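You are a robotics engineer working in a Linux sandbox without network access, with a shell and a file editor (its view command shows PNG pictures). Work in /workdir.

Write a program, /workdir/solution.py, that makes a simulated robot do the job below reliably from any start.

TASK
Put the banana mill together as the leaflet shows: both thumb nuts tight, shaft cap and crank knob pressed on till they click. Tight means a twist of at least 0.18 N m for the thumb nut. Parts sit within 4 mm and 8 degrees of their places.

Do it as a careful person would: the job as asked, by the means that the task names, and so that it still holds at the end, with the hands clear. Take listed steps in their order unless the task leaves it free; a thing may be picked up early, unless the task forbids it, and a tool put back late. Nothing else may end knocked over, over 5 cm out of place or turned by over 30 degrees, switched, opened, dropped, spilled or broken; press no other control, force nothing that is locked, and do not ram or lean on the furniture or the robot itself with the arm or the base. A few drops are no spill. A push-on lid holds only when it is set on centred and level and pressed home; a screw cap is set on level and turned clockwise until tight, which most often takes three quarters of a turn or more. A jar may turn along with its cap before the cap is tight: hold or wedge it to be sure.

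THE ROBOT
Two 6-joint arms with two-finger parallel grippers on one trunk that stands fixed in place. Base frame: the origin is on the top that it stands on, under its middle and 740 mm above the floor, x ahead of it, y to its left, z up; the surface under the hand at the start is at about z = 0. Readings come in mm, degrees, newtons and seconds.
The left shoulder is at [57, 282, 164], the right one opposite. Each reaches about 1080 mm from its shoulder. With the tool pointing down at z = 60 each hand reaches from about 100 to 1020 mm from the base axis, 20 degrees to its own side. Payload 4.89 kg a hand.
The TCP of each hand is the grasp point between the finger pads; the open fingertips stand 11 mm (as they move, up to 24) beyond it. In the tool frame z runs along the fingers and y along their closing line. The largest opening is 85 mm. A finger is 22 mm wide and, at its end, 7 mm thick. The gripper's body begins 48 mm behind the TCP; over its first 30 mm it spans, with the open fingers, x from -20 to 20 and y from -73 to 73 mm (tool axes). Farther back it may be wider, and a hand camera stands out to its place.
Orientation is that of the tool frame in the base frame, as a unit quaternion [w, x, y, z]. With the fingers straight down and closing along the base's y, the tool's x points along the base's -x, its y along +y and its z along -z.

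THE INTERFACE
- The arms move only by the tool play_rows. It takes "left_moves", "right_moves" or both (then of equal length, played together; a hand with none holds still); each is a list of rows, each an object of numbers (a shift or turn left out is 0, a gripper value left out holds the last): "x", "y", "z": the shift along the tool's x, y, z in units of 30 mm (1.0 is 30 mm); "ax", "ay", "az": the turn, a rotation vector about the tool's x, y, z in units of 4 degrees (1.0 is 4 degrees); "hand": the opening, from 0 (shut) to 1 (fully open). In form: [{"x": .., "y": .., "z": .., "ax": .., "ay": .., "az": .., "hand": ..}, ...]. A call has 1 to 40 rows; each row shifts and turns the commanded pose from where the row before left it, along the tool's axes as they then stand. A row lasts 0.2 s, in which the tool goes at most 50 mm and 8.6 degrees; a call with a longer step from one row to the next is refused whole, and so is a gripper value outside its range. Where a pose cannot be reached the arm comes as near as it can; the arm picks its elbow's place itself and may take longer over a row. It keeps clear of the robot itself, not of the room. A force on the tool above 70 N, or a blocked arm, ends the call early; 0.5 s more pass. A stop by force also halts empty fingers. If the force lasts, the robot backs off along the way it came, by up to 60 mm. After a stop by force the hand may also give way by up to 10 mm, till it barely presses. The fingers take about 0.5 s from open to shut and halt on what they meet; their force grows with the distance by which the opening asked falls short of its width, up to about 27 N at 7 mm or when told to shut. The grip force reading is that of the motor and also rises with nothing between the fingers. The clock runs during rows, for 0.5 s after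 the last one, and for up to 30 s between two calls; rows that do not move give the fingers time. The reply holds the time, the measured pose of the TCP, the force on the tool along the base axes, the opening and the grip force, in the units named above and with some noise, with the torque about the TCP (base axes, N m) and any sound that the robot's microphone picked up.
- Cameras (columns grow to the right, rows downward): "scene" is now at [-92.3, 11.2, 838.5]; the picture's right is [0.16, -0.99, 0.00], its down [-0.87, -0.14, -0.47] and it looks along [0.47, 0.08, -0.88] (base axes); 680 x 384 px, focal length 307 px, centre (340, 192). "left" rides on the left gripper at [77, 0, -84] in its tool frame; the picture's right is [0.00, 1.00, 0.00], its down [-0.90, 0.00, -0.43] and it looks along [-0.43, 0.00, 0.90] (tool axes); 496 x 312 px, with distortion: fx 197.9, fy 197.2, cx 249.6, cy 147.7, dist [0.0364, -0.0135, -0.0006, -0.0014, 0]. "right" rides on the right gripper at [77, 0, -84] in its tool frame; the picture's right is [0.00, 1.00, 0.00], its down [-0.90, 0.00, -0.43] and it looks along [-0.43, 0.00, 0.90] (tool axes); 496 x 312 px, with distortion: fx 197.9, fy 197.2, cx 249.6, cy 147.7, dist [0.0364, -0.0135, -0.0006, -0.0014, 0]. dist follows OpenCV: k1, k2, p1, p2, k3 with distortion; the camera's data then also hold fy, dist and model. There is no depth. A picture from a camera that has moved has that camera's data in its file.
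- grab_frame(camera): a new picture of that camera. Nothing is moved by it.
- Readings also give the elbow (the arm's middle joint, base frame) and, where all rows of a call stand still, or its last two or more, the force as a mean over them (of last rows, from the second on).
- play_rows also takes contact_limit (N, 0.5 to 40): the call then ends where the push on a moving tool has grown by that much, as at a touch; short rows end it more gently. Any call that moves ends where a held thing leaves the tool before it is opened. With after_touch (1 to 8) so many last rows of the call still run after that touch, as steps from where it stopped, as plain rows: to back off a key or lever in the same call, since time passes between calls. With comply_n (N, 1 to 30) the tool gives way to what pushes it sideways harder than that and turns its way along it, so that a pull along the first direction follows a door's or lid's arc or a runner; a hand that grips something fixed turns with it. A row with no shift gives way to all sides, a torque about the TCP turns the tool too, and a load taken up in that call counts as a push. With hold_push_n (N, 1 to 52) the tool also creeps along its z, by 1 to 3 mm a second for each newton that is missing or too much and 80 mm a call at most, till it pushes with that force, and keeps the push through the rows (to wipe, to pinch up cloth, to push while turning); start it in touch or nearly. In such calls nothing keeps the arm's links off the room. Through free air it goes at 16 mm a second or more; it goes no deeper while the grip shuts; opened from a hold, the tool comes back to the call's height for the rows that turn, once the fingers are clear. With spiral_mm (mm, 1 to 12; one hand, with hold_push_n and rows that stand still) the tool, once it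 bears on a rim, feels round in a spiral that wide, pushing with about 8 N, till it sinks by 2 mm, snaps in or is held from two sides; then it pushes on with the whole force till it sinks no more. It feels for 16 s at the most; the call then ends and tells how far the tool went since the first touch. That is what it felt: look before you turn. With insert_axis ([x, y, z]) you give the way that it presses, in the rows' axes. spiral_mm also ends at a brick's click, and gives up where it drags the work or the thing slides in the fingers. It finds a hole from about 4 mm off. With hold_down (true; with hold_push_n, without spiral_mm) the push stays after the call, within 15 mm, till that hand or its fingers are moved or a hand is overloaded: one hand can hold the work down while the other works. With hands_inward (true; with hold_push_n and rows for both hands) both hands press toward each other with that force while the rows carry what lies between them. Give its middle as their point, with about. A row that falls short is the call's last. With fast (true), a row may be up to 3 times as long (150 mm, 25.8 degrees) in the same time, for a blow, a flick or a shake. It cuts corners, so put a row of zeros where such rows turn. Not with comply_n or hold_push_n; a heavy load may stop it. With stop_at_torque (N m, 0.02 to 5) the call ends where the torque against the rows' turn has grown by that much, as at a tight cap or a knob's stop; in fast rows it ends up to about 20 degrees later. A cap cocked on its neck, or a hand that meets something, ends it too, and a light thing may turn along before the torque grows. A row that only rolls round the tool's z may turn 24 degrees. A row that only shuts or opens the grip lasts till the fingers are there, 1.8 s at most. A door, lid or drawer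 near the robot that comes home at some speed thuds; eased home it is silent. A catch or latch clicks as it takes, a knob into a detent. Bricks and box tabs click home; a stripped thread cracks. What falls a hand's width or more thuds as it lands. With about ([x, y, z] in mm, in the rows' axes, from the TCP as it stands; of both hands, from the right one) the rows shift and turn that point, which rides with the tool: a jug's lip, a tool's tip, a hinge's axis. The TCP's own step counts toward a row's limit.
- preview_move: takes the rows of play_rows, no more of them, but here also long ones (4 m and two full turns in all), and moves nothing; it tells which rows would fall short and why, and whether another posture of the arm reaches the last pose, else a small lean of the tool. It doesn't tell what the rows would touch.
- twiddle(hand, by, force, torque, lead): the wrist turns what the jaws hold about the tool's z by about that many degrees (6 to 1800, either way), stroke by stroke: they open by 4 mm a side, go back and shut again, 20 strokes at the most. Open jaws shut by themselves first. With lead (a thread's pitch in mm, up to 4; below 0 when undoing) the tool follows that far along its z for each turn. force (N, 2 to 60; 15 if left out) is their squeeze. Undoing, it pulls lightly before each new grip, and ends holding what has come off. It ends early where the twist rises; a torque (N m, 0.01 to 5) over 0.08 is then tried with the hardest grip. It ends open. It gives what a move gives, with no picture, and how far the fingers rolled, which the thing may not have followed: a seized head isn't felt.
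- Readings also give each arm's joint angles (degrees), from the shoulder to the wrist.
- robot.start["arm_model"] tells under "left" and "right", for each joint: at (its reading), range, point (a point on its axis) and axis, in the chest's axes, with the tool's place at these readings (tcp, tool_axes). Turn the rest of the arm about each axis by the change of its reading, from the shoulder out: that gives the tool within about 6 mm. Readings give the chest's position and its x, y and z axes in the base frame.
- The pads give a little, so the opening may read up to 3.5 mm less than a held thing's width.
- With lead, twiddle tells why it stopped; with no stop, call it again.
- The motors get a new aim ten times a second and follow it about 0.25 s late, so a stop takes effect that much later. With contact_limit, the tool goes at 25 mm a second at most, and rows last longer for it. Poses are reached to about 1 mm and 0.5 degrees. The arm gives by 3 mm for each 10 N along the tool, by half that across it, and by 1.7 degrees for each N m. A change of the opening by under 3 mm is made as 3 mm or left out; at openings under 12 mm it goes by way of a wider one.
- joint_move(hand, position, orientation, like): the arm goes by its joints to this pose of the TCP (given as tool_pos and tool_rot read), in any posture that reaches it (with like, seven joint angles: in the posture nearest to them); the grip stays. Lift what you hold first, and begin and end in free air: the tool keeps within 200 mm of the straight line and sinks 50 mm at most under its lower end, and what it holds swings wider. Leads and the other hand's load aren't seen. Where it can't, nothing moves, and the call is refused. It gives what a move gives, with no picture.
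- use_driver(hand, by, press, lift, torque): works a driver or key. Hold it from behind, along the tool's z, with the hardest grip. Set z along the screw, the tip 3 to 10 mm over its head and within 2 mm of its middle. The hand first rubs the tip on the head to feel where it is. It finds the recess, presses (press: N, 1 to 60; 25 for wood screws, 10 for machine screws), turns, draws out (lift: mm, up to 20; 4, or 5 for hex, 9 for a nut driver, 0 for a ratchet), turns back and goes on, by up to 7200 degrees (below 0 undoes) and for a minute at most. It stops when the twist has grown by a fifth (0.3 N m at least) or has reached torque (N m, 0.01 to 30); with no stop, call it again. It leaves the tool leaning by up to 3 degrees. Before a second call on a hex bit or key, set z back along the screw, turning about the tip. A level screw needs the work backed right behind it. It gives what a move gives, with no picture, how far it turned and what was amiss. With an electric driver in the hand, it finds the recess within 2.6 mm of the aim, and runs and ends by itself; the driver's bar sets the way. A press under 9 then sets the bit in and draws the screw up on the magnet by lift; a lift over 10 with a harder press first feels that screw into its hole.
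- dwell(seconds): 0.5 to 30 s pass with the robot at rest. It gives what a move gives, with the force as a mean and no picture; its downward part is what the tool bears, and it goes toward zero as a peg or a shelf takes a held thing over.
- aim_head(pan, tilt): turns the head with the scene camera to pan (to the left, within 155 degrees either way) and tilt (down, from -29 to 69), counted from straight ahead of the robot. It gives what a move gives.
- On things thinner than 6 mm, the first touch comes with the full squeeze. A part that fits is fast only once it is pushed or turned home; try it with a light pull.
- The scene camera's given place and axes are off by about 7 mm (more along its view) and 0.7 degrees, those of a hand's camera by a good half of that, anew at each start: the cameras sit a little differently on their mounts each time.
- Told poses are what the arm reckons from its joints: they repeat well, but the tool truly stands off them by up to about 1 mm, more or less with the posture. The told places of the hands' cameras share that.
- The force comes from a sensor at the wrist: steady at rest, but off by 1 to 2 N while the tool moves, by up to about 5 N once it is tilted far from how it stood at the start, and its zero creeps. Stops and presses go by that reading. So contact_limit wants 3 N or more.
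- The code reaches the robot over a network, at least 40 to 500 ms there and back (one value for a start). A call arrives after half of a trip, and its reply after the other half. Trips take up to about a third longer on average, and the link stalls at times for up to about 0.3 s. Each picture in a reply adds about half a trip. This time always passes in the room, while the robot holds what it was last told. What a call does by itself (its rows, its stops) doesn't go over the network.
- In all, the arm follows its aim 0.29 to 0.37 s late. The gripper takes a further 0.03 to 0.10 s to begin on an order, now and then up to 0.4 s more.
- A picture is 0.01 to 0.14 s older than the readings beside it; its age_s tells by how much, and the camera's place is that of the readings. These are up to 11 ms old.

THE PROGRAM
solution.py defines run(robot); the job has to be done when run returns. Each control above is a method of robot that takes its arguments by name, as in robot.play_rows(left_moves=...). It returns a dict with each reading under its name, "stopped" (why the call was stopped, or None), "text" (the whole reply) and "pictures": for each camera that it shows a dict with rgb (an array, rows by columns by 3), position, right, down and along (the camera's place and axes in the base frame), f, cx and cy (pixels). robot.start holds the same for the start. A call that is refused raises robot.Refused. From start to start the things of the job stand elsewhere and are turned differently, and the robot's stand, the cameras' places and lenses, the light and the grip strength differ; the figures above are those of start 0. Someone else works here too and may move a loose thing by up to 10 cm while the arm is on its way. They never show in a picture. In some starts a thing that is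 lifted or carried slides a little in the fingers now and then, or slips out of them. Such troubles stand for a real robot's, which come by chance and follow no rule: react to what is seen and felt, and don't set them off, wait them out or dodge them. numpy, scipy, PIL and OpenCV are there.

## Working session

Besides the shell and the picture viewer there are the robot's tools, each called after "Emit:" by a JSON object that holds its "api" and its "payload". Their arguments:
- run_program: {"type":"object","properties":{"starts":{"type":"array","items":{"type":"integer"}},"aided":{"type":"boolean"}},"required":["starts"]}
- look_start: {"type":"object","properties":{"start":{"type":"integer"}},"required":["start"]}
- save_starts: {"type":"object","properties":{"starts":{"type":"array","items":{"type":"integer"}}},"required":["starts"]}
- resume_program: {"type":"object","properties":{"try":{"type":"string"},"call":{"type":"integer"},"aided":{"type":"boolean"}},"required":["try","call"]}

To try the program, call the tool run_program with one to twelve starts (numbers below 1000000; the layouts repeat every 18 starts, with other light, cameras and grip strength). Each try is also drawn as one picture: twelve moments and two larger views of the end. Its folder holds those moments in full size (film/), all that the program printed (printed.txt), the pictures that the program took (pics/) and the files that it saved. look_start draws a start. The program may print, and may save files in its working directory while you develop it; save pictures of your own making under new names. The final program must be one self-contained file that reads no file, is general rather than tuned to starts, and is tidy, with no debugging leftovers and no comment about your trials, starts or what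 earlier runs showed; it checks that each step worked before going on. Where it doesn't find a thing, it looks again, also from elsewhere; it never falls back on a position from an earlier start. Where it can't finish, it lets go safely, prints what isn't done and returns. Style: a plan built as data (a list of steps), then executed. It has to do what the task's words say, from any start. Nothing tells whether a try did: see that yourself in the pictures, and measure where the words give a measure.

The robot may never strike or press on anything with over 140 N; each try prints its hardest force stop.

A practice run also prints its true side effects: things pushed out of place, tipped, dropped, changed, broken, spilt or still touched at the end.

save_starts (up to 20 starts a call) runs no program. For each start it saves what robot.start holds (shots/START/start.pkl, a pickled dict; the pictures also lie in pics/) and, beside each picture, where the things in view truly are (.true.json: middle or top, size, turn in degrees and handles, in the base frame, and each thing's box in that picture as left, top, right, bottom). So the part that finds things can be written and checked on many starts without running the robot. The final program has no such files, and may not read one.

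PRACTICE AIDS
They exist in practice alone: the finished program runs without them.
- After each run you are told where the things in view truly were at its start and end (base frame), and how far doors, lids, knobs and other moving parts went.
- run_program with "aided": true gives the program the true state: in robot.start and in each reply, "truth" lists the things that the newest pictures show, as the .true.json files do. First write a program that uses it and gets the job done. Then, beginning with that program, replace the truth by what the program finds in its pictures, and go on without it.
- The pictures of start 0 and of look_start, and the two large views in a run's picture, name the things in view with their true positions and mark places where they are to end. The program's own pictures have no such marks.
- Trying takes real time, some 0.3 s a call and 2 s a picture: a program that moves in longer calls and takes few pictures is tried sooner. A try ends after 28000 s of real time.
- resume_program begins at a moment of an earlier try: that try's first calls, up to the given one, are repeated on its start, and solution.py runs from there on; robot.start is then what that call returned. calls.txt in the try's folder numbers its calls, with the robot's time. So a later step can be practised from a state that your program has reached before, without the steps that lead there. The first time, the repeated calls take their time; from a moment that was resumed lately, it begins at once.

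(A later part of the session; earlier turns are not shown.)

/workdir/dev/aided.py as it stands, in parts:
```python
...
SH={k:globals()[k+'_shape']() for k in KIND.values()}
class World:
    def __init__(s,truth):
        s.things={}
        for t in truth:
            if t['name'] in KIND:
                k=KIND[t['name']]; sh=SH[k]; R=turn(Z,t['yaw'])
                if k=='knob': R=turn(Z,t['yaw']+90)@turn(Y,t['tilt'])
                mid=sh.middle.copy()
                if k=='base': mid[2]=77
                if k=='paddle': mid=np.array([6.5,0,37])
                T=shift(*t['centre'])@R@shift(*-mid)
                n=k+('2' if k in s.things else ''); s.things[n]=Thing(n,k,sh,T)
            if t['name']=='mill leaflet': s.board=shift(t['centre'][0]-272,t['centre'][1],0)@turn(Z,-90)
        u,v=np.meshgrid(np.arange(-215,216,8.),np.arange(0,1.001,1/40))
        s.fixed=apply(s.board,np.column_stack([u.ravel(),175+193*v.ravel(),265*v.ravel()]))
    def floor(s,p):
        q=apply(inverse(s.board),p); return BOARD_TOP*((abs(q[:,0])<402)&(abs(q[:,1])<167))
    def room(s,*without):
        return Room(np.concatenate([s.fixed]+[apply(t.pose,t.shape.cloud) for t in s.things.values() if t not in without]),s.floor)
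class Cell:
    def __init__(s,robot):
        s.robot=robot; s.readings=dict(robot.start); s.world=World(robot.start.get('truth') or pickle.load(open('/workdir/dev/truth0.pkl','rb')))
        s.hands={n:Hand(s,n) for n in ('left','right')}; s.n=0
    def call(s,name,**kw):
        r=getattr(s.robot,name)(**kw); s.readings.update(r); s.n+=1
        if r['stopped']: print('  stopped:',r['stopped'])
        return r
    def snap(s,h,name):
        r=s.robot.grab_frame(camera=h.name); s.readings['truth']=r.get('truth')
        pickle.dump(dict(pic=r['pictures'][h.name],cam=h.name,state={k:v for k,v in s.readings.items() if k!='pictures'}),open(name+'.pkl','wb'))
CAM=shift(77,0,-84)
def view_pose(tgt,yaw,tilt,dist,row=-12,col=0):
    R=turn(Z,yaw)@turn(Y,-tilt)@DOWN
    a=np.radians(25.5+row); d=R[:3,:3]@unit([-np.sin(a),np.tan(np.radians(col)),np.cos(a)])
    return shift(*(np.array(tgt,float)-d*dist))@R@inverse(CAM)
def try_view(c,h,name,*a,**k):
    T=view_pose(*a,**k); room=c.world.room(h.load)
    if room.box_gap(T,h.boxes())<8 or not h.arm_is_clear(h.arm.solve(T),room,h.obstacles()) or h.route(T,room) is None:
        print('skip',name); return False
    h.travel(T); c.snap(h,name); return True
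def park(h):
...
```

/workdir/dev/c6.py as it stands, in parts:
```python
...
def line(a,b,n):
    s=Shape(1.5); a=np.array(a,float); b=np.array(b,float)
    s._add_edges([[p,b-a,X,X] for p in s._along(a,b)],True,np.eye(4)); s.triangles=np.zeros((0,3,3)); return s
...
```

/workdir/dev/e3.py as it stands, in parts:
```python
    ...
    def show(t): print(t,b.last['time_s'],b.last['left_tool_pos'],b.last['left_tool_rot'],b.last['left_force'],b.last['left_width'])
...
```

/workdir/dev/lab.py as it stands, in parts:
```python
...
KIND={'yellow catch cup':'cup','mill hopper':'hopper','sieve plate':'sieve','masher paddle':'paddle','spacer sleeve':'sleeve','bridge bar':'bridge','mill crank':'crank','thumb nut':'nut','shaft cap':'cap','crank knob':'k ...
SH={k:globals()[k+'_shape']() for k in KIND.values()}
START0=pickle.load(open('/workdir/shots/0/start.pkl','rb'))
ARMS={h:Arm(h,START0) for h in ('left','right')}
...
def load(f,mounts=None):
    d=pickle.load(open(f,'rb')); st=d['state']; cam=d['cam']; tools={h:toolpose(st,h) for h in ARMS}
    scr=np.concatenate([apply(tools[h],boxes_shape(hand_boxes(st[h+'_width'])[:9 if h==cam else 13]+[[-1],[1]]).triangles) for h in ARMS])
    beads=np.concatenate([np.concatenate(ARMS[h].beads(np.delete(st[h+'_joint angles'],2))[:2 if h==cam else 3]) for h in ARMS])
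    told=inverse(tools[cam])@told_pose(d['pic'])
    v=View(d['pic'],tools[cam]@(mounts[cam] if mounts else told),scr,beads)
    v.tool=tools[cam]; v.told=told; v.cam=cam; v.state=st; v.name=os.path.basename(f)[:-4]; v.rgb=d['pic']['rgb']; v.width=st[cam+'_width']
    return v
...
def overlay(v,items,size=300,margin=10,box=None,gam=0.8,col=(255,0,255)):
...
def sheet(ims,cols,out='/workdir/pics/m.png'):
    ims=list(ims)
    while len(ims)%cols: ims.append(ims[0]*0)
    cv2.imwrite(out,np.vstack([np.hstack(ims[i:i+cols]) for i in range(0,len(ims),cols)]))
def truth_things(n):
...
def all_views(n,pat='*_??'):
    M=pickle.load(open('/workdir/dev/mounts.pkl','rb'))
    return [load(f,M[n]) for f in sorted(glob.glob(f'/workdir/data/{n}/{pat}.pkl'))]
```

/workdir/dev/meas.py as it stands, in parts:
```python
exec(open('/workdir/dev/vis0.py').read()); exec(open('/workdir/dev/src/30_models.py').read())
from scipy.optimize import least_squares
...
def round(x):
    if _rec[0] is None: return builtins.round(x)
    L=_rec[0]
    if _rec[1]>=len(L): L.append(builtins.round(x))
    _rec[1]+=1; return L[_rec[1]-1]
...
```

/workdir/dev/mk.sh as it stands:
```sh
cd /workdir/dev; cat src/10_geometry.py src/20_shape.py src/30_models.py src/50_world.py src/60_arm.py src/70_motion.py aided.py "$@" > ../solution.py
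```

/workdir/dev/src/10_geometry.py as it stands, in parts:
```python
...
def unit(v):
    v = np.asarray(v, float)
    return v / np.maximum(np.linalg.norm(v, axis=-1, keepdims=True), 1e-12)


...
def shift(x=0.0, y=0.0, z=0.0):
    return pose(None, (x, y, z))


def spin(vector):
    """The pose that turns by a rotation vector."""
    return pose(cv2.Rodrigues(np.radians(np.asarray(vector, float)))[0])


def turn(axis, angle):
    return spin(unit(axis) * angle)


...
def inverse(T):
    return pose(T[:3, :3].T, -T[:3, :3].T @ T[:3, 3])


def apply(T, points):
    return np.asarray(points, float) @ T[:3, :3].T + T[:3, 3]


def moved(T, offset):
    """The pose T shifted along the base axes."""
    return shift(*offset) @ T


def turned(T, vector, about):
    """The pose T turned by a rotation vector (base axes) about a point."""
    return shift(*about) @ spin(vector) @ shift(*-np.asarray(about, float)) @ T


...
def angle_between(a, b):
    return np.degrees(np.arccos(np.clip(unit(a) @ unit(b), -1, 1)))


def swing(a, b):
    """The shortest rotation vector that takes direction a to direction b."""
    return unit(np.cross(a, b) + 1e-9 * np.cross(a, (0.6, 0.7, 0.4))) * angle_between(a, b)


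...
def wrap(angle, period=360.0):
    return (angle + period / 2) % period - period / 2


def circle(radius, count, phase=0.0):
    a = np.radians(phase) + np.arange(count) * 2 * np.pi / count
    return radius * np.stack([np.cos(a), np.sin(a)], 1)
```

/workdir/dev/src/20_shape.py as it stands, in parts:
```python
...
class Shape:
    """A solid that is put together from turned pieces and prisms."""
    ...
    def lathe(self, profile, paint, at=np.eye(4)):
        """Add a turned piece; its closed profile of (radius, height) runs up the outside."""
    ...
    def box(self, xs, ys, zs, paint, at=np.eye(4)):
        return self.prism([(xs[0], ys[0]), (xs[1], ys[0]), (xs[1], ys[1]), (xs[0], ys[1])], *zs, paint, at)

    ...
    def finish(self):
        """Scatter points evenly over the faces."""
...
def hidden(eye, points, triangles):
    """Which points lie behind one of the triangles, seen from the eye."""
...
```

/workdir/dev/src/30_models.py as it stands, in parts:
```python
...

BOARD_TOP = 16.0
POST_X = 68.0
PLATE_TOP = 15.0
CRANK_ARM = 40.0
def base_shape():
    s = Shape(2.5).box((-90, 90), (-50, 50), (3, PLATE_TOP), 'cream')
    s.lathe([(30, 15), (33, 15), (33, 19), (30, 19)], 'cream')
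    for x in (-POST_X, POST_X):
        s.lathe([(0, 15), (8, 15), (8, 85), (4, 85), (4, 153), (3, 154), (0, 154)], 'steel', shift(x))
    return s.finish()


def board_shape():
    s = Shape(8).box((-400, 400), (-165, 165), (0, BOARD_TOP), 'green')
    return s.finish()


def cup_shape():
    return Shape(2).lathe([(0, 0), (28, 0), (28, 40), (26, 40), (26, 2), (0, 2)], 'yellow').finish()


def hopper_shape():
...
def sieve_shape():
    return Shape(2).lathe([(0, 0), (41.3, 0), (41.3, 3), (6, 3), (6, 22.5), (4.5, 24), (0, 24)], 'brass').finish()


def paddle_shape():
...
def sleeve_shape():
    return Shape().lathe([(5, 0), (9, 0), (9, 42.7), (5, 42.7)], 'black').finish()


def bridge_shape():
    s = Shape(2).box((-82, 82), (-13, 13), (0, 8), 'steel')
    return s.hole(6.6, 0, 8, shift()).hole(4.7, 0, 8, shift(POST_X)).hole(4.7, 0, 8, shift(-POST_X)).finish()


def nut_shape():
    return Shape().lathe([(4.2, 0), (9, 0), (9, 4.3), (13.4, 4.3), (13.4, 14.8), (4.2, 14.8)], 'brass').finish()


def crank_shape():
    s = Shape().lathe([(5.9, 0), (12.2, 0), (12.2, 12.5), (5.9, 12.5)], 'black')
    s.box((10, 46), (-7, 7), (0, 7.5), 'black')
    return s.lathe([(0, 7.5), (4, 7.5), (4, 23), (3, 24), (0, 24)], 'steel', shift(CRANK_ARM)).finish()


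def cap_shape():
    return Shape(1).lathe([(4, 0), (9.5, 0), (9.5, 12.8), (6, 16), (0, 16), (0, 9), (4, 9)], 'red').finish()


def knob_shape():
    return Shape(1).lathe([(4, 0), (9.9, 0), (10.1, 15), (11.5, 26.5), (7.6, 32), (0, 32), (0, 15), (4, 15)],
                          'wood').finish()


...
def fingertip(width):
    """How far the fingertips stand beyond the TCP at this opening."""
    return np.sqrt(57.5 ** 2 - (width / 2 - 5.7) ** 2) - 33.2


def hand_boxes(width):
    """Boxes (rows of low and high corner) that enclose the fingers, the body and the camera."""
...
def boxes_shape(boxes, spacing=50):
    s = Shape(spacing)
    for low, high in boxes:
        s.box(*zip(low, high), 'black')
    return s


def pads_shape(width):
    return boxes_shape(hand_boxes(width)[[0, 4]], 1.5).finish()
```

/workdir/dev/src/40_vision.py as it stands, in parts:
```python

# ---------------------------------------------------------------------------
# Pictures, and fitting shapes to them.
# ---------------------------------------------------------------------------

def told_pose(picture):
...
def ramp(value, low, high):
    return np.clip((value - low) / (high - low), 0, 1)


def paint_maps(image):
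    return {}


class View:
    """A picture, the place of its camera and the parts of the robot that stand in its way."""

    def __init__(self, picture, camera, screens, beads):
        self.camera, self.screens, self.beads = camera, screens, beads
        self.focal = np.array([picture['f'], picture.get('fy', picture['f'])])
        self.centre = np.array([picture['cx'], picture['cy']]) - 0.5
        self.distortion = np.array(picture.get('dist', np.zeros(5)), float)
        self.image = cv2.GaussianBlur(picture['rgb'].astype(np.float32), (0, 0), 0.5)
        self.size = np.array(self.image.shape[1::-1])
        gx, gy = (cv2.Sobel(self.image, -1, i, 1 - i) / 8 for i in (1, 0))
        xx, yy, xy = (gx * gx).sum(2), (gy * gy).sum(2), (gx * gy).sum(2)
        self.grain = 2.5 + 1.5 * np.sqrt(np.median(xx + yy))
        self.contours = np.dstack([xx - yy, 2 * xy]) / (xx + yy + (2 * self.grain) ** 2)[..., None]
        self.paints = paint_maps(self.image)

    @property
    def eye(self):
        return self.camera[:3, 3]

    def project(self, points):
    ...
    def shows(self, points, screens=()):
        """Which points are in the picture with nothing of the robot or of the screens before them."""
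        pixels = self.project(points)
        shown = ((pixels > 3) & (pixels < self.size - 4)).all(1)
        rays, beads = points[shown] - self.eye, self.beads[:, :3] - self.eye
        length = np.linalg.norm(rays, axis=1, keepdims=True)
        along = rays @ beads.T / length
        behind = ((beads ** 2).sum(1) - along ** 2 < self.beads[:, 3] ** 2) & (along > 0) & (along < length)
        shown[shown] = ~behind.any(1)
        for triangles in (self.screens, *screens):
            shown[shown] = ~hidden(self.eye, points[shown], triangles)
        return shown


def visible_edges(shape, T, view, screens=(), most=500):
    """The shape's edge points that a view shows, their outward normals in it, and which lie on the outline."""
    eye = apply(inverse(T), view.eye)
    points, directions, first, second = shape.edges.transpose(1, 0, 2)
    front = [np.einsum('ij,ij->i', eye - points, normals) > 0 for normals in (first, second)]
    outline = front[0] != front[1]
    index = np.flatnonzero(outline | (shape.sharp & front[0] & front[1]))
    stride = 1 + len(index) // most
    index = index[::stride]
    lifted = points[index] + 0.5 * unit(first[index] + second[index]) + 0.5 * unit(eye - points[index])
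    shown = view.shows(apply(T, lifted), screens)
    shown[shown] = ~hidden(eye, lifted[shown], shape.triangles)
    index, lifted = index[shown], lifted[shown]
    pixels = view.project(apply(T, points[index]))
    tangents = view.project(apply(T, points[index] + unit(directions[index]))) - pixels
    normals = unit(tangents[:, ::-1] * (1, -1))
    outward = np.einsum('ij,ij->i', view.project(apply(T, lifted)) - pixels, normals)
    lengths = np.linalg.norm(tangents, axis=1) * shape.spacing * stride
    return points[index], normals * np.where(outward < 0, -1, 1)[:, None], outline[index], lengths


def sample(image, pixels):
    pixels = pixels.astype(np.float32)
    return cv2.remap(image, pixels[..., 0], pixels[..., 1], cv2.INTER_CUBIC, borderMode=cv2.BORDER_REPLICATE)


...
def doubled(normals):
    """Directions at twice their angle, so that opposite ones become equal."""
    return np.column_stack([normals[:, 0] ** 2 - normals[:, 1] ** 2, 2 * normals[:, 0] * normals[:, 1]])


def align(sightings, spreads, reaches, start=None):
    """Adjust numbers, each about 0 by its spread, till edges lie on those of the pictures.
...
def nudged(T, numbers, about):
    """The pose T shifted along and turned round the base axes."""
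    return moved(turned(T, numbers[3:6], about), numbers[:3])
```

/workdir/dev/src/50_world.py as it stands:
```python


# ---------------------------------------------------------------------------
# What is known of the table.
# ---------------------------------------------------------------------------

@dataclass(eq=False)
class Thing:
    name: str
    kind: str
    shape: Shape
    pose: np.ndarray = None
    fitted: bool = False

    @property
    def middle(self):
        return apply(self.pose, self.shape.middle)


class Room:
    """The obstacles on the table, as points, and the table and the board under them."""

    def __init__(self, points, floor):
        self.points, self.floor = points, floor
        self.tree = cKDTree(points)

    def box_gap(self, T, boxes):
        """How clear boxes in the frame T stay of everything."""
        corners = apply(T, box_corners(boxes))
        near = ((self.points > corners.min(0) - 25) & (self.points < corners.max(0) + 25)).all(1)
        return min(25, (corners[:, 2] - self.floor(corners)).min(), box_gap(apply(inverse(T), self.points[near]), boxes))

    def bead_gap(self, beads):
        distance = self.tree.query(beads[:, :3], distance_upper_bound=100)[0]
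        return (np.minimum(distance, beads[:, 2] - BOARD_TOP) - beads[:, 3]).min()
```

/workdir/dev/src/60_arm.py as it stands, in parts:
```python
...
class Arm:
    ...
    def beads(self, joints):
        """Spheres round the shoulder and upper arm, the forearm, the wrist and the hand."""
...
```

View /workdir/pics/m.png

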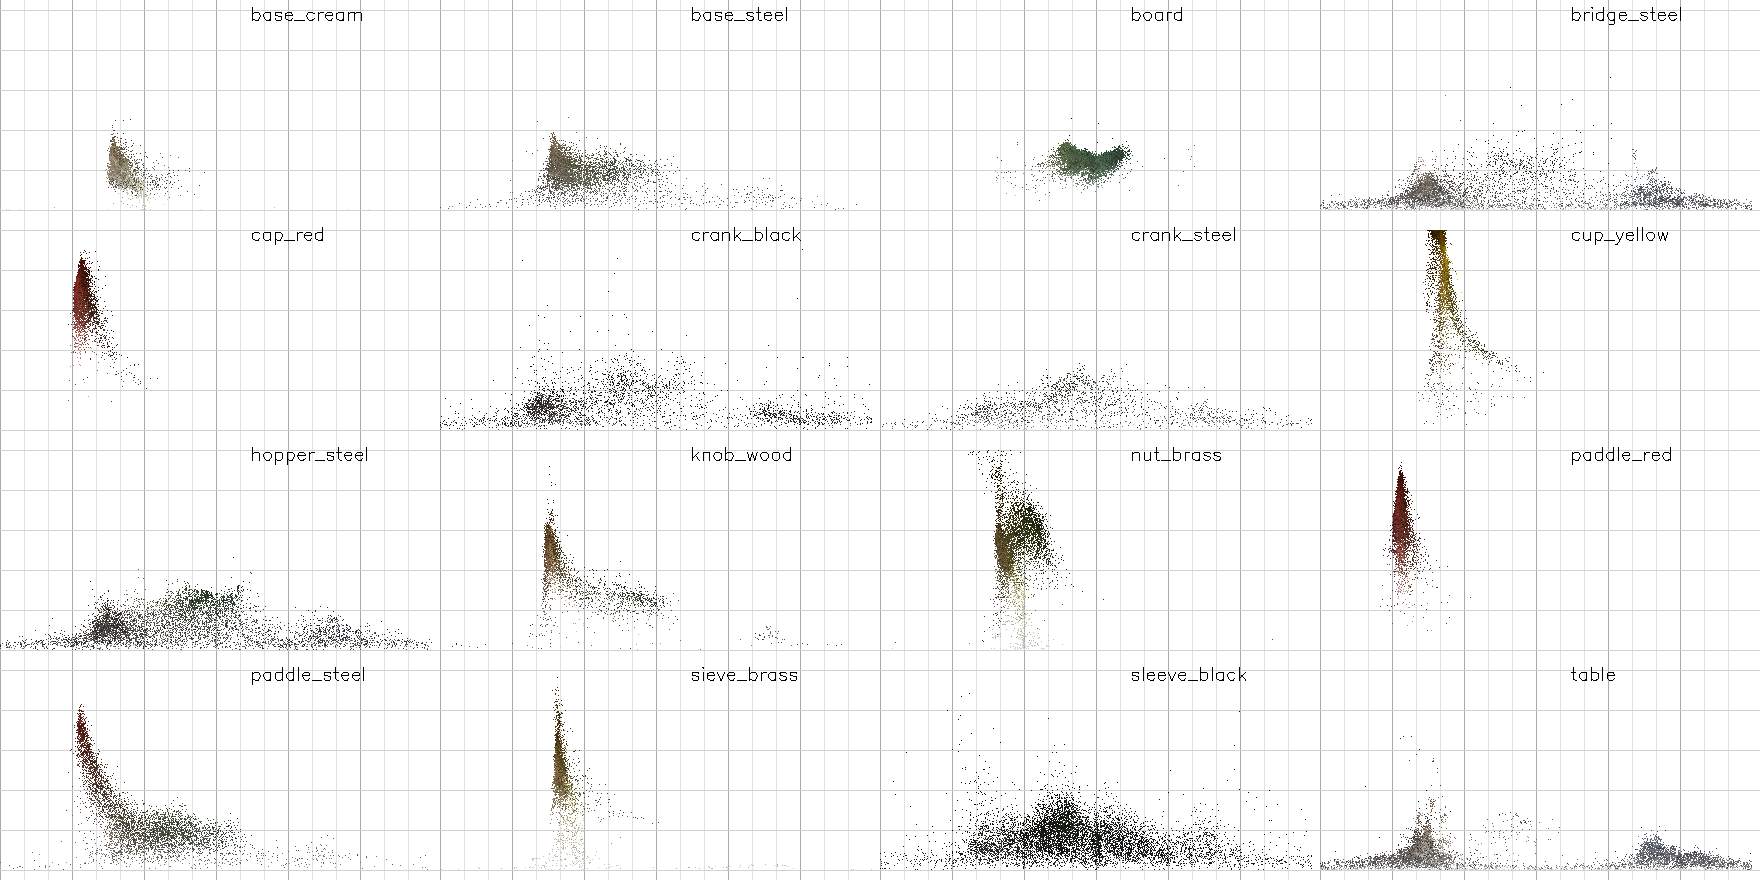

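```bash
cd /workdir/dev; cat > ortho.py <<'E'
exec(open('lab.py').read())
ims=[]
for n,z in ((0,16),(1,16),(14,16),(0,30)):
    b=[T for k,T,t in truth_things(n) if k=='base'][0]
    xs,ys=np.meshgrid(np.arange(-110,410,0.6),np.arange(170,-170,-0.6)); P=apply(b,np.column_stack([xs.ravel(),ys.ravel(),np.full(xs.size,z-16.)]))
    acc=0;W=0
    for v in all_views(n,'*_r?'):
        c=P.reshape(*xs.shape,3)[::8,::8]; m=v.shows(c.reshape(-1,3)).reshape(c.shape[:2]).astype(np.float32); m=cv2.resize(m,xs.shape[::-1])**4
        m=m*(((v.eye[2]-z)/np.linalg.norm(P-v.eye,axis=1))**12).reshape(xs.shape)
        acc=acc+sample(v.image,v.project(P).reshape(*xs.shape,2))*m[...,None]; W=W+m
    im=np.ascontiguousarray((acc/(W[...,None]+1e-6)).clip(0,255).astype(np.uint8)[:,:,::-1])
    for x in range(-100,410,50): cv2.putText(im,str(x),(int((x+110)/.6),12),0,0.4,(255,0,255)); cv2.line(im,(int((x+110)/.6),0),(int((x+110)/.6),600),(255,0,255))
    for y in range(-150,160,50): cv2.putText(im,str(y),(0,int((170-y)/.6)),0,0.4,(255,0,255)); cv2.line(im,(0,int((170-y)/.6)),(900,int((170-y)/.6)),(255,0,255))
    ims.append(im)
sheet(ims,2)
E
python3 ortho.py
```

```text
(no output)
```

View /workdir/pics/m.png

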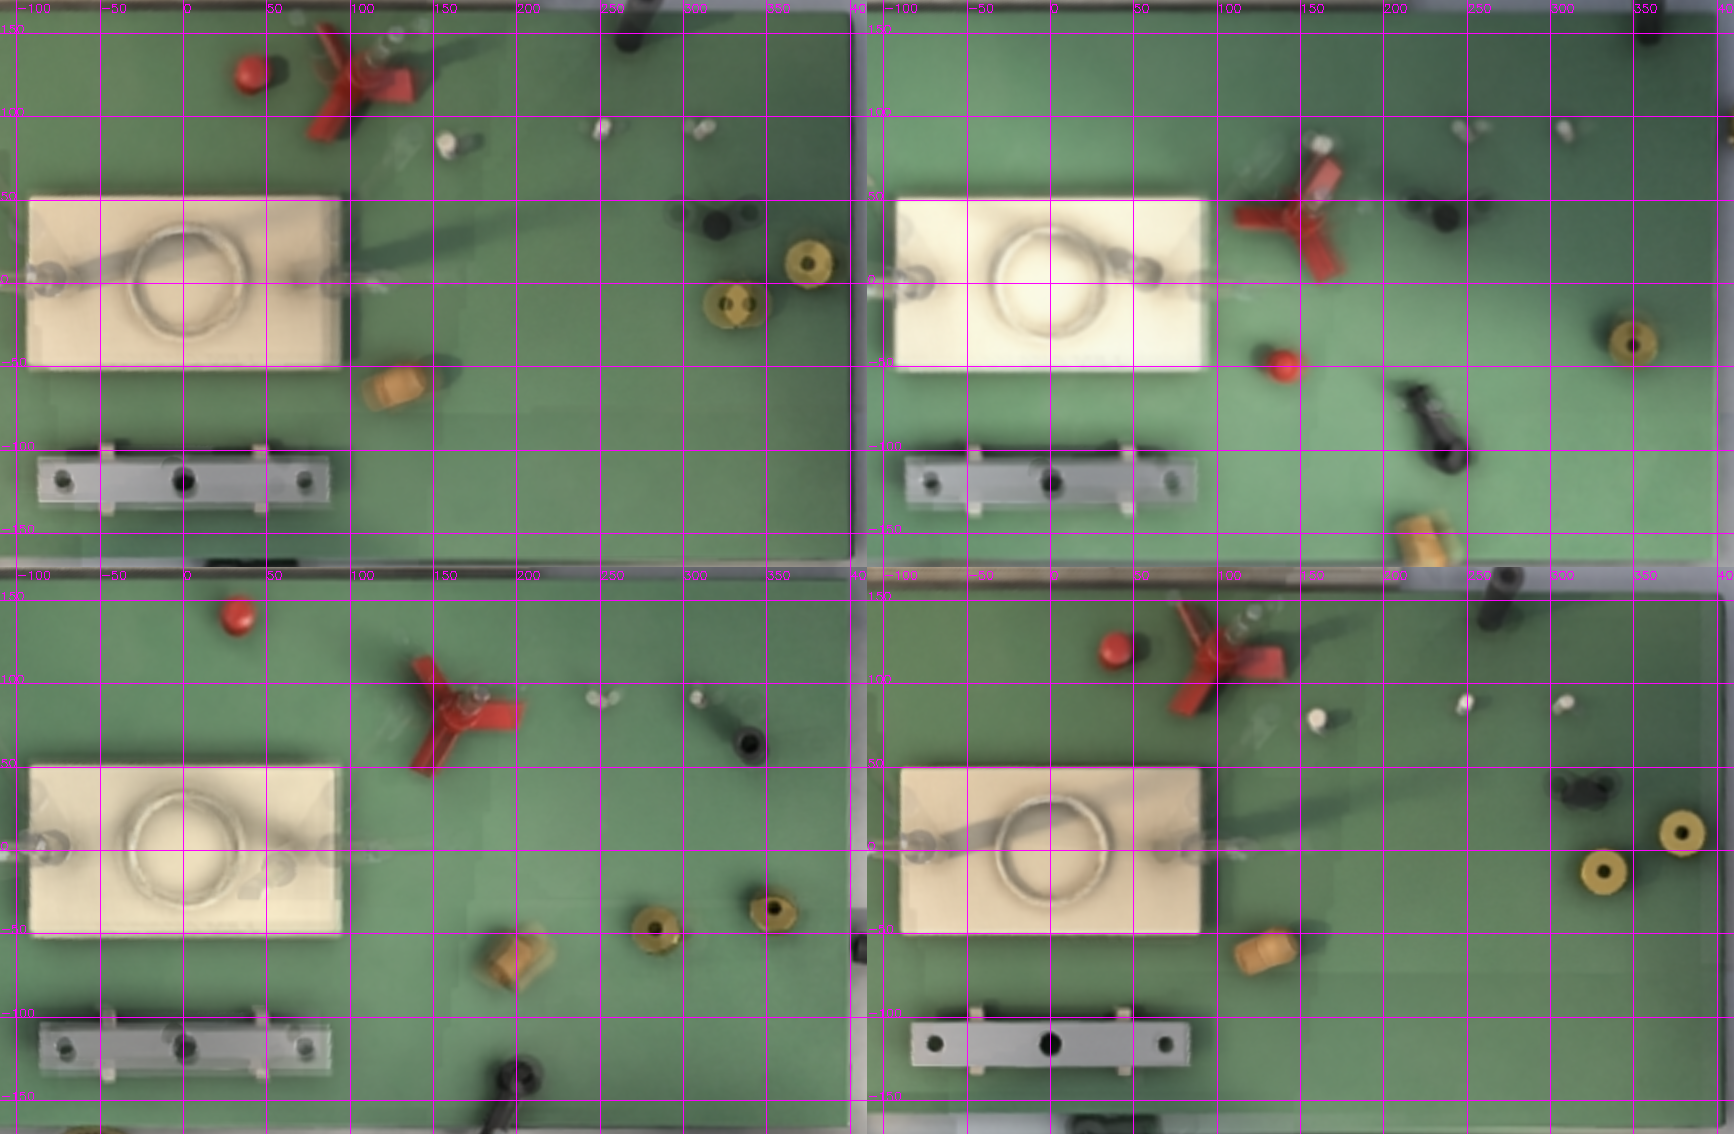

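```bash
cd /workdir/dev; python3 - <<'E'
import re
s=open('src/30_models.py').read()
s=s.replace("""    s = Shape(8).box((-400, 400), (-165, 165), (0, BOARD_TOP), 'green')
    return s.finish()
""","""    return Shape(8).box(*zip(-BOARD_HALF, BOARD_HALF), (0, BOARD_TOP), 'green').finish()


def board_fittings_shape():
    \"\"\"The pegs and the two rests that are fixed to the board.\"\"\"
    s = Shape(8)
    for x, y, radius in ((160, 80, 5), (250, 90, 3.5), (310, 90, 3.5)):
        s.lathe([(0, 0), (radius, 0), (radius, 14), (0, 14)], 'cream', shift(x, y, BOARD_TOP))
    for x in (-45, 45):
        s.box((x - 4, x + 4), (-135, -95), (0, 10), 'cream', shift(z=BOARD_TOP))
    return s.finish()
""")
s=s.replace("BOARD_TOP = 16.0\n","BOARD_HALF = np.array([400.0, 165.0])\nBOARD_TOP = 16.0\n")
s=s.replace('''

# ---------------------------------------------------------------------------
# The hand, in the tool frame.''','''

@dataclass(eq=False)
class Pinch:
    """Where the pads can close on a part: along the y of a frame whose origin lies between them."""
    frame: np.ndarray
    width: float
    bite: float            # how far the fingertips should pass that origin
    fits: bool = True      # good for fitting the part, not only for laying it down elsewhere


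@dataclass(eq=False)
class Kind:
    """One kind of thing: its looks, the ways that it can lie and the ways to hold it."""
    name: str
    shape: Shape
    paint: str
    period: float          # it looks the same after this turn about its axis; 0 if it is round
    rests: tuple           # its directions that can point down when it lies loose
    pinches: tuple = ()
    reversible: bool = False

    def symmetries(self):
        turns = [turn(Z, angle) for angle in np.arange(0, 360, self.period or 15)]
        over = turned(np.eye(4), X * 180, self.shape.middle)
        return turns + [over @ T for T in turns if self.reversible]


KINDS = {kind.name: kind for kind in (
    Kind('base', base_shape(), 'cream', 180, (-Z,)),
    Kind('hopper', hopper_shape(), 'steel', 180, (-Z,),
         (Pinch(shift(0, 43.9, 56), 3.2, 14),)),
    Kind('bridge', bridge_shape(), 'steel', 180, (-Z,),
         (Pinch(shift(z=4), 26, 4),)),
    Kind('cup', cup_shape(), 'yellow', 0, (-Z, X, Z),
         (Pinch(shift(z=30), 56, 12),)),
    Kind('sieve', sieve_shape(), 'brass', 0, (-Z,),
         (Pinch(shift(z=15), 12, 8),)),
    Kind('paddle', paddle_shape(), 'red', 120, (-Z, (0.49, 0.85, 0.2)),
         (Pinch(shift(z=56) @ turn(Z, 30), 10, 8), Pinch(shift(z=42), 12, 7, False))),
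    Kind('crank', crank_shape(), 'black', 360, (-Z, (0.11, 1, 0), (0.11, -1, 0), (-0.22, 0, 1)),
         (Pinch(shift(z=6.5), 24.4, 5),
          Pinch(shift(CRANK_ARM, 0, 16) @ turn(Z, 90), 8, 6, False), Pinch(shift(CRANK_ARM, 0, 16), 8, 6, False),
          Pinch(shift(16.9, 0, 4) @ turn(Z, 90), 58.2, 3, False))),
    Kind('sleeve', sleeve_shape(), 'black', 0, (-Z, X),
         (Pinch(shift(z=30), 18, 10),), reversible=True),
    Kind('nut', nut_shape(), 'brass', 0, (-Z, X, Z),
         (Pinch(shift(z=9.5), 26.8, 6),)),
    Kind('knob', knob_shape(), 'wood', 0, (-Z, (1, 0, -0.06), Z),
         (Pinch(shift(z=24), 23, 8),)),
    Kind('cap', cap_shape(), 'red', 0, (-Z, X, Z),
         (Pinch(shift(z=8), 19, 5.5),)),
)}


# ---------------------------------------------------------------------------
# The hand, in the tool frame.''')
s=s[:s.index('def pads_shape')]+'''def strips_shape(width):
    """The light strips on the sides of the fingers that face the camera."""
    tip, half = fingertip(width), width / 2
    return boxes_shape([((10.99, low, tip - 38), (11, low + 5.25, tip - 3.7)) for low in (half + 1.55, -half - 6.8)], 1.5)
'''
open('src/30_models.py','w').write(s)
s=open('src/40_vision.py').read()
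s=s.replace('''def paint_maps(image):
    return {}
''','''def paint_maps(image):
    """For each paint, how well each pixel's colour agrees with it, from 0 to 1."""
    hue, saturation, value = cv2.split(cv2.cvtColor(image / 255, cv2.COLOR_RGB2HSV))
    hue, light = wrap(hue - 120) + 120, value / np.percentile(value, 60)

    def hues(*corners):
        return ramp(hue, *corners[:2]) * ramp(hue, *corners[:1:-1]) * ramp(light, 0.15, 0.3)

    green = hues(70, 88, 145, 160) * ramp(saturation, 0.1, 0.17)
    return {
        'green': green,
        'red': hues(-20, -8, 17, 26) * ramp(saturation, 0.27, 0.45),
        'yellow': hues(24, 30, 54, 64) * ramp(saturation, 0.4, 0.7),
        'wood': hues(18, 25, 35, 42) * ramp(saturation, 0.25, 0.4) * ramp(saturation, 0.85, 0.65),
        'brass': hues(30, 37, 72, 88) * ramp(saturation, 0.28, 0.42),
        'cream': hues(20, 30, 62, 80) * ramp(saturation, 0.45, 0.33) * ramp(light, 0.8, 1.1),
        'black': ramp(light, 0.68, 0.42) * ramp(saturation, 0.6, 0.4),
        'steel': (1 - green) * ramp(saturation, 0.35, 0.2),
    }
''')
s+='''

def lookup(image, pixels):
    columns, rows = (np.clip(np.rint(pixels[..., i]).astype(int), 0, image.shape[1 - i] - 1) for i in (0, 1))
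    return image[rows, columns]


def likeness(kind, T, views, screens=(), offsets=np.zeros((1, 3)), rough=False):
    """How well the views bear out a thing at the pose T plus each offset: about 0 to 1."""
    shape, total, weight = kind.shape, np.zeros(len(offsets)), 0.1
    for view in views:
        points, normals, outline, lengths = visible_edges(shape, T, view, screens, 120 if rough else 400)
        if len(points) < 8:
            continue
        middle = apply(T, shape.middle)
        slide = (view.project(middle + offsets) - view.project(middle))[:, None]
        pixels = view.project(apply(T, points)) + slide
        weights = lengths * np.where(outline, 1, 0.5)
        contours = lookup(view.rough_contours if rough else view.contours, pixels)
        score = np.einsum('ijk,jk->ij', contours, doubled(normals)) @ weights / weights.sum()
        if kind.paint != 'steel':
            sight = unit(apply(inverse(T), view.eye) - shape.skin)
            facing = np.einsum('ij,ij->i', sight, shape.skin_normals)
            index = np.flatnonzero((facing > 0.3) & (shape.skin_paints == kind.paint))
            skin = apply(T, shape.skin[index[::1 + len(index) // 80]])
            skin = skin[view.shows(skin, screens)]
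            paint = view.paints[kind.paint]
            inside = lookup(paint, view.project(skin) + slide).sum(1) / (len(skin) + 1)
            outside = lookup(paint, (pixels + 2.5 * normals)[:, outline]).sum(1) / (outline.sum() + 1)
            score = (score + inside - 0.7 * outside) / 2
        share = weights.sum() / (shape.radius * 4)
        total, weight = total + share * score, weight + share
    return total / weight


def fit(shape, T, views, spreads, screens=(), reaches=(5, 3, 2)):
    """The pose near T that suits the views best; spreads are along and round the base axes."""
    middle = apply(T, shape.middle)
    x = align(lambda x: [(view, shape, nudged(T, x, middle), screens) for view in views], spreads, reaches)
    return nudged(T, x, middle)
'''
s=s.replace("        self.paints = paint_maps(self.image)\n","        self.rough_contours = 1.3 * cv2.GaussianBlur(self.contours, (0, 0), 1.5)\n        self.paints = paint_maps(self.image)\n")
open('src/40_vision.py','w').write(s)
E
python3 - <<'E'
exec(open('/workdir/dev/lab.py').read())
from scipy.spatial import ConvexHull
for k in ('paddle','crank','knob','cap','sieve','hopper'):
    s=SH[k]; H=ConvexHull(s.corners); a,b,c=s.triangles.transpose(1,0,2); vol=np.einsum('ij,ij->i',a,np.cross(b,c)); com=((a+b+c)/4*vol[:,None]).sum(0)/vol.sum()
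    out=[]
    for eq in H.equations:
        p=com-(eq[:3]@com+eq[3])*eq[:3]
        if (H.equations[:,:3]@p+H.equations[:,3]).max()<0.01 and not any(angle_between(eq[:3],o)<6 or (k not in('paddle','crank','hopper') and abs(eq[2]-o[2])<0.03) for o in out): out.append(eq[:3])
    print(k,com,np.array(out).round(2).tolist())
E
grep -E 'crank|knob' /workdir/all_truth.txt | awk '$0!~/ 0 \[/' | cut -c1-110
```

```text
paddle [-0.   -0.   22.61] [[0.43, 0.85, 0.31], [0.27, -0.69, -0.67], [-0.95, -0.05, 0.31], [0.46, 0.58, -0.67], [-0.74, 0.11, -0.67], [0.52, -0.8, 0.31], [-0.0, -0.0, 1.0], [0.0, 0.0, -1.0]]
crank [15.4   0.    6.03] [[-0.11, -0.55, 0.83], [-0.23, -0.05, 0.97], [0.99, 0.0, 0.13], [-0.11, 0.55, 0.83], [0.11, -0.99, 0.0], [0.11, 0.99, 0.0], [1.0, 0.0, 0.0], [-0.0, -0.0, -1.0]]
knob [-0.   -0.   16.84] [[-0.55, -0.83, -0.06], [-0.0, -0.0, -1.0], [-0.0, -0.0, 1.0]]
cap [-0.    0.    7.88] [[-0.67, -0.13, 0.73], [0.83, -0.56, 0.0], [-0.0, -0.0, 1.0], [0.0, 0.0, -1.0]]
sieve [-0. -0.  3.] [[-0.47, -0.16, 0.87], [-0.85, -0.53, -0.0], [0.0, 0.0, -1.0], [-0.0, -0.0, 1.0]]
hopper [ 0.   -0.   33.68] [[-0.31, -0.61, -0.73], [-0.08, -0.68, -0.73], [0.31, 0.61, -0.73], [-0.61, -0.61, 0.51], [0.31, -0.61, -0.73], [0.08, -0.68, -0.73], [0.08, 0.68, -0.73], [0.61, -0.61, 0.51], [0.61, 0.61, 0.51], [-0.23, 0.65, -0.73], [-0.08, 0.68, -0.73], [-0.61, 0.61, 0.51], [-0.33, -0.94, 0.0], [-0.11, -0.99, -0.0], [0.33, 0.94, 0.0], [0.11, 0.99, 0.0], [0.11, -0.99, -0.0], [0.33, -0.94, -0.0], [-0.33, 0.94, -0.0], [-0.11, 0.99, -0.0], [0.0, 0.0, 1.0], [-0.0, 0.0, -1.0]]
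   crank knob         [315.0, -10.0, 27.0] [23.0, 23.0, 32.0] 113.0 87 [15.0, 39.0] 
   crank knob         [217.0, -206.0, 27.0] [23.0, 23.0, 32.0] 14.0 87 [15.0, 39.0] 
   mill crank         [175.0, 181.0, 10.0] [58.0, 25.0, 24.0] -118.0 90 [-5.0, 26.0] 
   crank knob         [166.0, -111.0, 11.0] [23.0, 23.0, 32.0] -65.0 85 [-6.0, 27.0] 
   mill crank         [192.0, 192.0, 21.0] [58.0, 25.0, 24.0] -139.0 23 [-1.0, 44.0] 
   crank knob         [280.0, -201.0, 27.0] [23.0, 23.0, 32.0] 131.0 85 [10.0, 43.0] 
   mill crank         [173.0, -125.0, 10.0] [58.0, 25.0, 24.0] 122.0 90 [-5.0, 26.0] 
   crank knob         [259.0, -108.0, 27.0] [23.0, 23.0, 32.0] -17.0 85 [10.0, 43.0] 
   crank knob         [298.0, -169.0, 27.0] [23.0, 23.0, 32.0] -176.0 87 [15.0, 39.0] 
   crank knob         [231.0, -179.0, 27.0] [23.0, 23.0, 32.0] -168.0 87 [15.0, 39.0] 
   crank knob         [248.0, -247.0, 27.0] [23.0, 23.0, 32.0] -147.0 87 [15.0, 39.0] 
   crank knob         [298.0, 62.0, 27.0] [23.0, 23.0, 32.0] 93.0 87 [15.0, 39.0] 
   crank knob         [266.0, -76.0, 27.0] [23.0, 23.0, 32.0] -46.0 87 [15.0, 39.0] 
   crank knob         [310.0, -67.0, 27.0] [23.0, 23.0, 32.0] -167.0 85 [10.0, 43.0] 
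   crank knob         [144.0, -182.0, 11.0] [23.0, 23.0, 32.0] 144.0 85 [-6.0, 27.0] 
   crank knob         [307.0, -184.0, 27.0] [23.0, 23.0, 32.0] -116.0 87 [15.0, 39.0] 
   crank knob         [189.0, 49.0, 11.0] [23.0, 23.0, 32.0] 40.0 87 [-1.0, 23.0] 
   crank knob         [259.0, -176.0, 27.0] [23.0, 23.0, 32.0] -144.0 85 [10.0, 43.0] 
   crank knob         [314.0, -185.0, 27.0] [23.0, 23.0, 32.0] -150.0 85 [10.0, 43.0] 
   crank knob         [219.0, -126.0, 27.0] [23.0, 23.0, 32.0] -41.0 85 [10.0, 43.0] 
   crank knob         [238.0, -111.0, 27.0] [23.0, 23.0, 32.0] -26.0 87 [15.0, 39.0] 
```

```bash
cd /workdir/dev; python3 - <<'E'
s=open('src/40_vision.py').read()
a=s.index('        rays, beads = points[shown]'); b=s.index('def visible_edges')
s=s[:a]+'''        shown[shown] = ~behind_beads(self.eye, points[shown], self.beads).any(1)
        for screen in (*self.screens, *screens):
            near = shown.copy()
            near[shown] = behind_beads(self.eye, points[shown], screen.bead)[:, 0]
            if near.any():
                shown[near] = ~hidden(self.eye, points[near], screen.triangles)
        return shown


'''+s[b:]
s=s.replace('''class View:
''','''class Screen:
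    """A solid at its place, which hides what lies behind it."""

    def __init__(self, shape, T):
        self.triangles = apply(T, shape.triangles)
        corners = self.triangles.reshape(-1, 3)
        middle = (corners.min(0) + corners.max(0)) / 2
        self.bead = np.array([(*middle, np.linalg.norm(corners - middle, axis=1).max())])


def behind_beads(eye, points, beads):
    """For each point and each sphere, whether the line of sight meets the sphere."""
    rays, centres = points - eye, beads[:, :3] - eye
    length = np.linalg.norm(rays, axis=1, keepdims=True)
    along = rays @ centres.T / length
    nearest = np.clip(along, 0, length)
    return (centres ** 2).sum(1) - 2 * nearest * along + nearest ** 2 < beads[:, 3] ** 2


class View:
''')
open('src/40_vision.py','w').write(s)
s=open('lab.py').read()
s=s.replace("scr=np.concatenate([apply(tools[h],boxes_shape(hand_boxes(st[h+'_width'])[:9 if h==cam else 13]+[[-1],[1]]).triangles) for h in ARMS])","scr=[Screen(boxes_shape(hand_boxes(st[h+'_width'])[:9 if h==cam else 13]+[[-1],[1]]),tools[h]) for h in ARMS]")
s=s.replace("SH={k:globals()[k+'_shape']() for k in KIND.values()}","SH={k:KINDS[k].shape for k in KINDS}")
open('lab.py','w').write(s)
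s=open('src/30_models.py').read()
s=s.replace("(0.49, 0.85, 0.2)","(0.43, 0.85, 0.31), (0.46, 0.58, -0.67)")
s=s.replace('''def cup_shape''','''def leaflet_shape():
    """The room of the leaflet, which leans back behind the board's far edge."""
    return Shape(8).box((-215, 215), (0, 335), (-4, 0), 'cream', shift(y=173) @ turn(X, 54)).finish()


def cup_shape''')
open('src/30_models.py','w').write(s)
s=open('src/50_world.py').read()
s=s.replace('''    name: str
    kind: str
    shape: Shape
    pose: np.ndarray = None
    fitted: bool = False

''','''    kind: Kind
    pose: np.ndarray = None      # None while it is not known where the thing is
    fitted: bool = False

    @property
    def shape(self):
        return self.kind.shape

''')
s+='''

class World:
    """The board and the things, and how to find them in views."""

    CELL = 2.5
    GRID = np.stack(np.meshgrid(np.arange(40, 700, CELL), np.arange(-640, 760, CELL), [0.0], indexing='ij'), -1)[:, :, 0]
    BOARD, FITTINGS, LEAFLET = board_shape(), board_fittings_shape(), leaflet_shape()

    def __init__(self, board, kinds):
        self.board = board
        self.things = [Thing(kind) for kind in kinds]

    def known(self, without=()):
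        return [thing for thing in self.things if thing.pose is not None and thing not in without]

    def past_edge(self, points):
        """How far the points lie outside the board's edges, along its x and y."""
        return abs(apply(inverse(self.board), points)[..., :2]) - BOARD_HALF

    def floor(self, points, margin=0.0):
        return BOARD_TOP * (self.past_edge(points).max(-1) < margin)

    def room(self, *without):
        points = [apply(self.board, self.FITTINGS.cloud), apply(self.board, self.LEAFLET.skin),
                  apply(self.board, self.LEAFLET.edges[:, 0])]
        points += [apply(thing.pose, thing.shape.cloud) for thing in self.known(without)]
        return Room(np.concatenate(points), lambda points: self.floor(points, 2))

    def screens(self, *without):
        return ([Screen(self.BOARD, moved(self.board, -2 * Z)), Screen(self.LEAFLET, self.board)]
                + [Screen(thing.shape, thing.pose) for thing in self.known(without)])

    def drop_heights(self, shape, T, offsets):
        """By how much the shape at T plus each offset has to rise to rest on the floor."""
        points = apply(T, shape.corners)[None] + offsets[:, None]
        return (self.floor(points) - points[..., 2]).max(1)

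    def attitudes(self, kind, spot):
        """The ways in which a thing can lie with its middle at about this spot."""
        radius = kind.shape.radius
        leans = [np.eye(4)]
        past = self.past_edge(spot)
        if abs(past.max()) < radius + 5:
            outward = self.board[:3, past.argmax()]
            outward = outward * np.sign(outward @ (spot - self.board[:3, 3]))
            leans += [turn(np.cross(Z, outward), angle) for angle in (13, 28)]
        for down in kind.rests:
            period = kind.period if abs(unit(down)[2]) > 0.999 else 360
            for yaw, lean in itertools.product(np.arange(0, period or 1, min(20, 300 / radius)), leans):
                yield shift(*spot) @ lean @ turn(Z, yaw) @ spin(swing(down, -Z)) @ shift(*-kind.shape.middle)

    def spots(self, kind, views, count):
        """The places where the views show the kind's paint best, apart from known things."""
        ground = self.GRID + (self.floor(self.GRID) + 8)[..., None] * Z
        coarse, size = ground[2::5, 2::5], ground.shape[1::-1]
        total, weight = 0, 0
        for view in views:
            free = np.ones(view.image.shape[:2], np.float32)
            for thing in self.known():
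                hull = cv2.convexHull(view.project(apply(thing.pose, thing.shape.corners)).astype(np.int32))
                cv2.fillConvexPoly(free, hull, 0)
            shown = view.shows(coarse.reshape(-1, 3), [Screen(self.LEAFLET, self.board)]).reshape(coarse.shape[:2])
            pixels = view.project(ground)
            share = cv2.resize(shown.astype(np.float32), size) ** 3 * lookup(cv2.erode(free, np.ones((3, 3))), pixels)
            share *= (300 / np.linalg.norm(ground - view.eye, axis=2)) ** 2
            total, weight = total + share * lookup(view.paints[kind.paint], pixels), weight + share
        if kind.paint in ('steel', 'cream'):
            total = total * (self.floor(ground, -6) > 0)
        blur = kind.shape.radius * 0.3 / self.CELL
        paint = total / (weight + 0.15)
        heat = cv2.GaussianBlur(paint, (0, 0), blur) - cv2.GaussianBlur(paint, (0, 0), 3 * blur)
        peaks = np.argwhere((heat == ndimage.maximum_filter(heat, 2 * int(2 * blur) + 3)) & (heat > 0.05))
        peaks = peaks[np.argsort(-heat[tuple(peaks.T)])][:count]
        return [ground[i, j] for i, j in peaks]

    def search(self, thing, spot, reach, views):
        """The likeness and the pose of the thing's best fit within reach of a spot."""
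        kind, shape, screens = thing.kind, thing.shape, self.screens(thing)
        views = best_views(views, spot, shape.radius, screens)
        steps = np.arange(-reach, reach + 1, max(3, reach / 12))
        offsets = np.array([(x, y, 0) for x in steps for y in steps if np.hypot(x, y) <= reach])
        guesses = []
        for T in self.attitudes(kind, spot):
            rises = self.drop_heights(shape, T, offsets)
            level = np.median(rises)
            scores = likeness(kind, moved(T, level * Z), views[:3], screens, offsets + np.outer(rises - level, Z), True)
            best = scores.argmax()
            guesses.append((scores[best], moved(T, offsets[best] + rises[best] * Z)))
        guesses.sort(key=lambda guess: -guess[0])
        fits = [self.refine(thing, T, views, screens) for _, T in guesses[:5]]
        return max(((likeness(kind, T, views, screens)[0], T) for T in fits), key=lambda found: found[0])

    def refine(self, thing, T, views, screens):
        """Fit a loose thing: lying level where the floor allows it, else leaning as the views show."""
        shape = thing.shape
        if len(set(self.floor(apply(T, shape.corners), 3)) | set(self.floor(apply(T, shape.corners), -3))) > 1:
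            return fit(shape, T, views, (6, 6, 4, 8, 8, 15), screens)
        return fit(shape, T, views, (6, 6, 10 if thing.kind.name == 'bridge' else 0.7, 0.7, 0.7, 15), screens)


def best_views(views, spot, radius, screens, count=5):
    """The views that show most of the room round a spot."""
    points = spot + np.column_stack([circle(radius * 0.7, 12), np.full(12, 5)])
    worth = np.array([view.shows(points, screens).mean() ** 2 * view.focal[0] / np.linalg.norm(view.eye - spot)
                      for view in views])
    return [views[i] for i in np.argsort(-worth)[:count] if worth[i] > 0.02]
'''
open('src/50_world.py','w').write(s)
E
cat > d1.py <<'E'
exec(open('lab.py').read())
ORDER='base hopper bridge cup sieve paddle crank sleeve sleeve nut nut knob cap'.split()
for n in map(int,sys.argv[1:]):
    th=truth_things(n); b=[T for k,T,t in th if k=='base'][0]; V=all_views(n)
    W=World(moved(b,-16*Z),[KINDS[k] for k in ORDER]); ims=[]; print('start',n)
    for t in W.things:
        t0=time.time(); k=t.kind.name; res=[]
        for sp in W.spots(t.kind,V,3): res.append(W.search(t,sp,8+0.45*t.shape.radius,V))
        if not res: print(k,'none'); continue
        sc,T=max(res,key=lambda r:r[0]); t.pose=T
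        e=min(((np.linalg.norm(apply(U,t.shape.middle)-t.middle),angle_between(U[:3,2],T[:3,2]),x['tilt']) for j,U,x in th if j==k),key=lambda e:e[0])
        print(f'  {k:7s}',np.array([r[0] for r in res]),np.array(e).round(1),round(time.time()-t0,1),'<<<<' if e[0]>3 or (e[1]>8 and not e[2]) else '')
        v=best_views(V,t.middle,t.shape.radius,W.screens(t))[0]; ims.append(overlay(v,[(t.shape,T,W.screens(t))],240))
    sheet(ims,7,f'/workdir/pics/d{n}.png')
E
python3 d1.py 0 3
```

```text
start 0
  base    [0.64 0.18] [0.2 0.1 0. ] 8.2 
  hopper  [0.66 0.1  0.14] [0.4 0.3 0. ] 8.4 
  bridge  [0.77 0.3  0.23] [0.7 0.9 0. ] 4.9 
  cup     [0.65 0.11 0.14] [  0.8 179.2   0. ] 2.2 <<<<
  sieve   [0.15 0.15 0.54] [1.5 3.3 0. ] 0.7 
  paddle  [0.59] [10.7  0.2  0. ] 8.9 <<<<
  crank   [0.6  0.39 0.36] [1.5 2.9 0. ] 11.8 
  sleeve  [0.72 0.69 0.4 ] [0.9 1.  0. ] 2.0 
  sleeve  [0.69 0.4  0.22] [0.5 0.3 0. ] 1.7 
  nut     [0.76 0.73 0.23] [0.5 0.3 0. ] 1.4 
  nut     [0.73 0.23 0.2 ] [0.3 0.3 0. ] 1.4 
  knob    [0.74 0.2 ] [ 0.3 88.9 87. ] 1.3 
  cap     [0.75] [0.8 0.1 0. ] 0.8 
start 3
  base    [0.62 0.14] [0.4 0.  0. ] 7.8 
  hopper  [0.57 0.12 0.07] [1.5 1.6 0. ] 8.3 
  bridge  [0.63 0.47 0.33] [0.7 1.1 0. ] 4.7 
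  cup     [0.76 0.14 0.21] [  1.2 155.5  23. ] 4.0 
  sieve   [0.16 0.61 0.2 ] [1.4 1.  0. ] 0.7 
  paddle  [0.62 0.15] [0.5 0.5 0. ] 6.5 
  crank   [0.6  0.26 0.28] [ 1.3 23.  23. ] 9.1 
  sleeve  [0.76 0.78 0.32] [0.7 0.7 0. ] 2.0 
  sleeve  [0.76 0.32 0.3 ] [0.5 0.2 0. ] 1.7 
  nut     [0.74 0.7  0.25] [0.6 0.2 0. ] 1.5 
  nut     [0.7  0.25 0.21] [1.1 0.2 0. ] 1.5 
  knob    [0.63 0.33 0.24] [ 0.9 11.1 85. ] 2.5 
  cap     [0.8] [0.5 0.1 0. ] 0.7 
```

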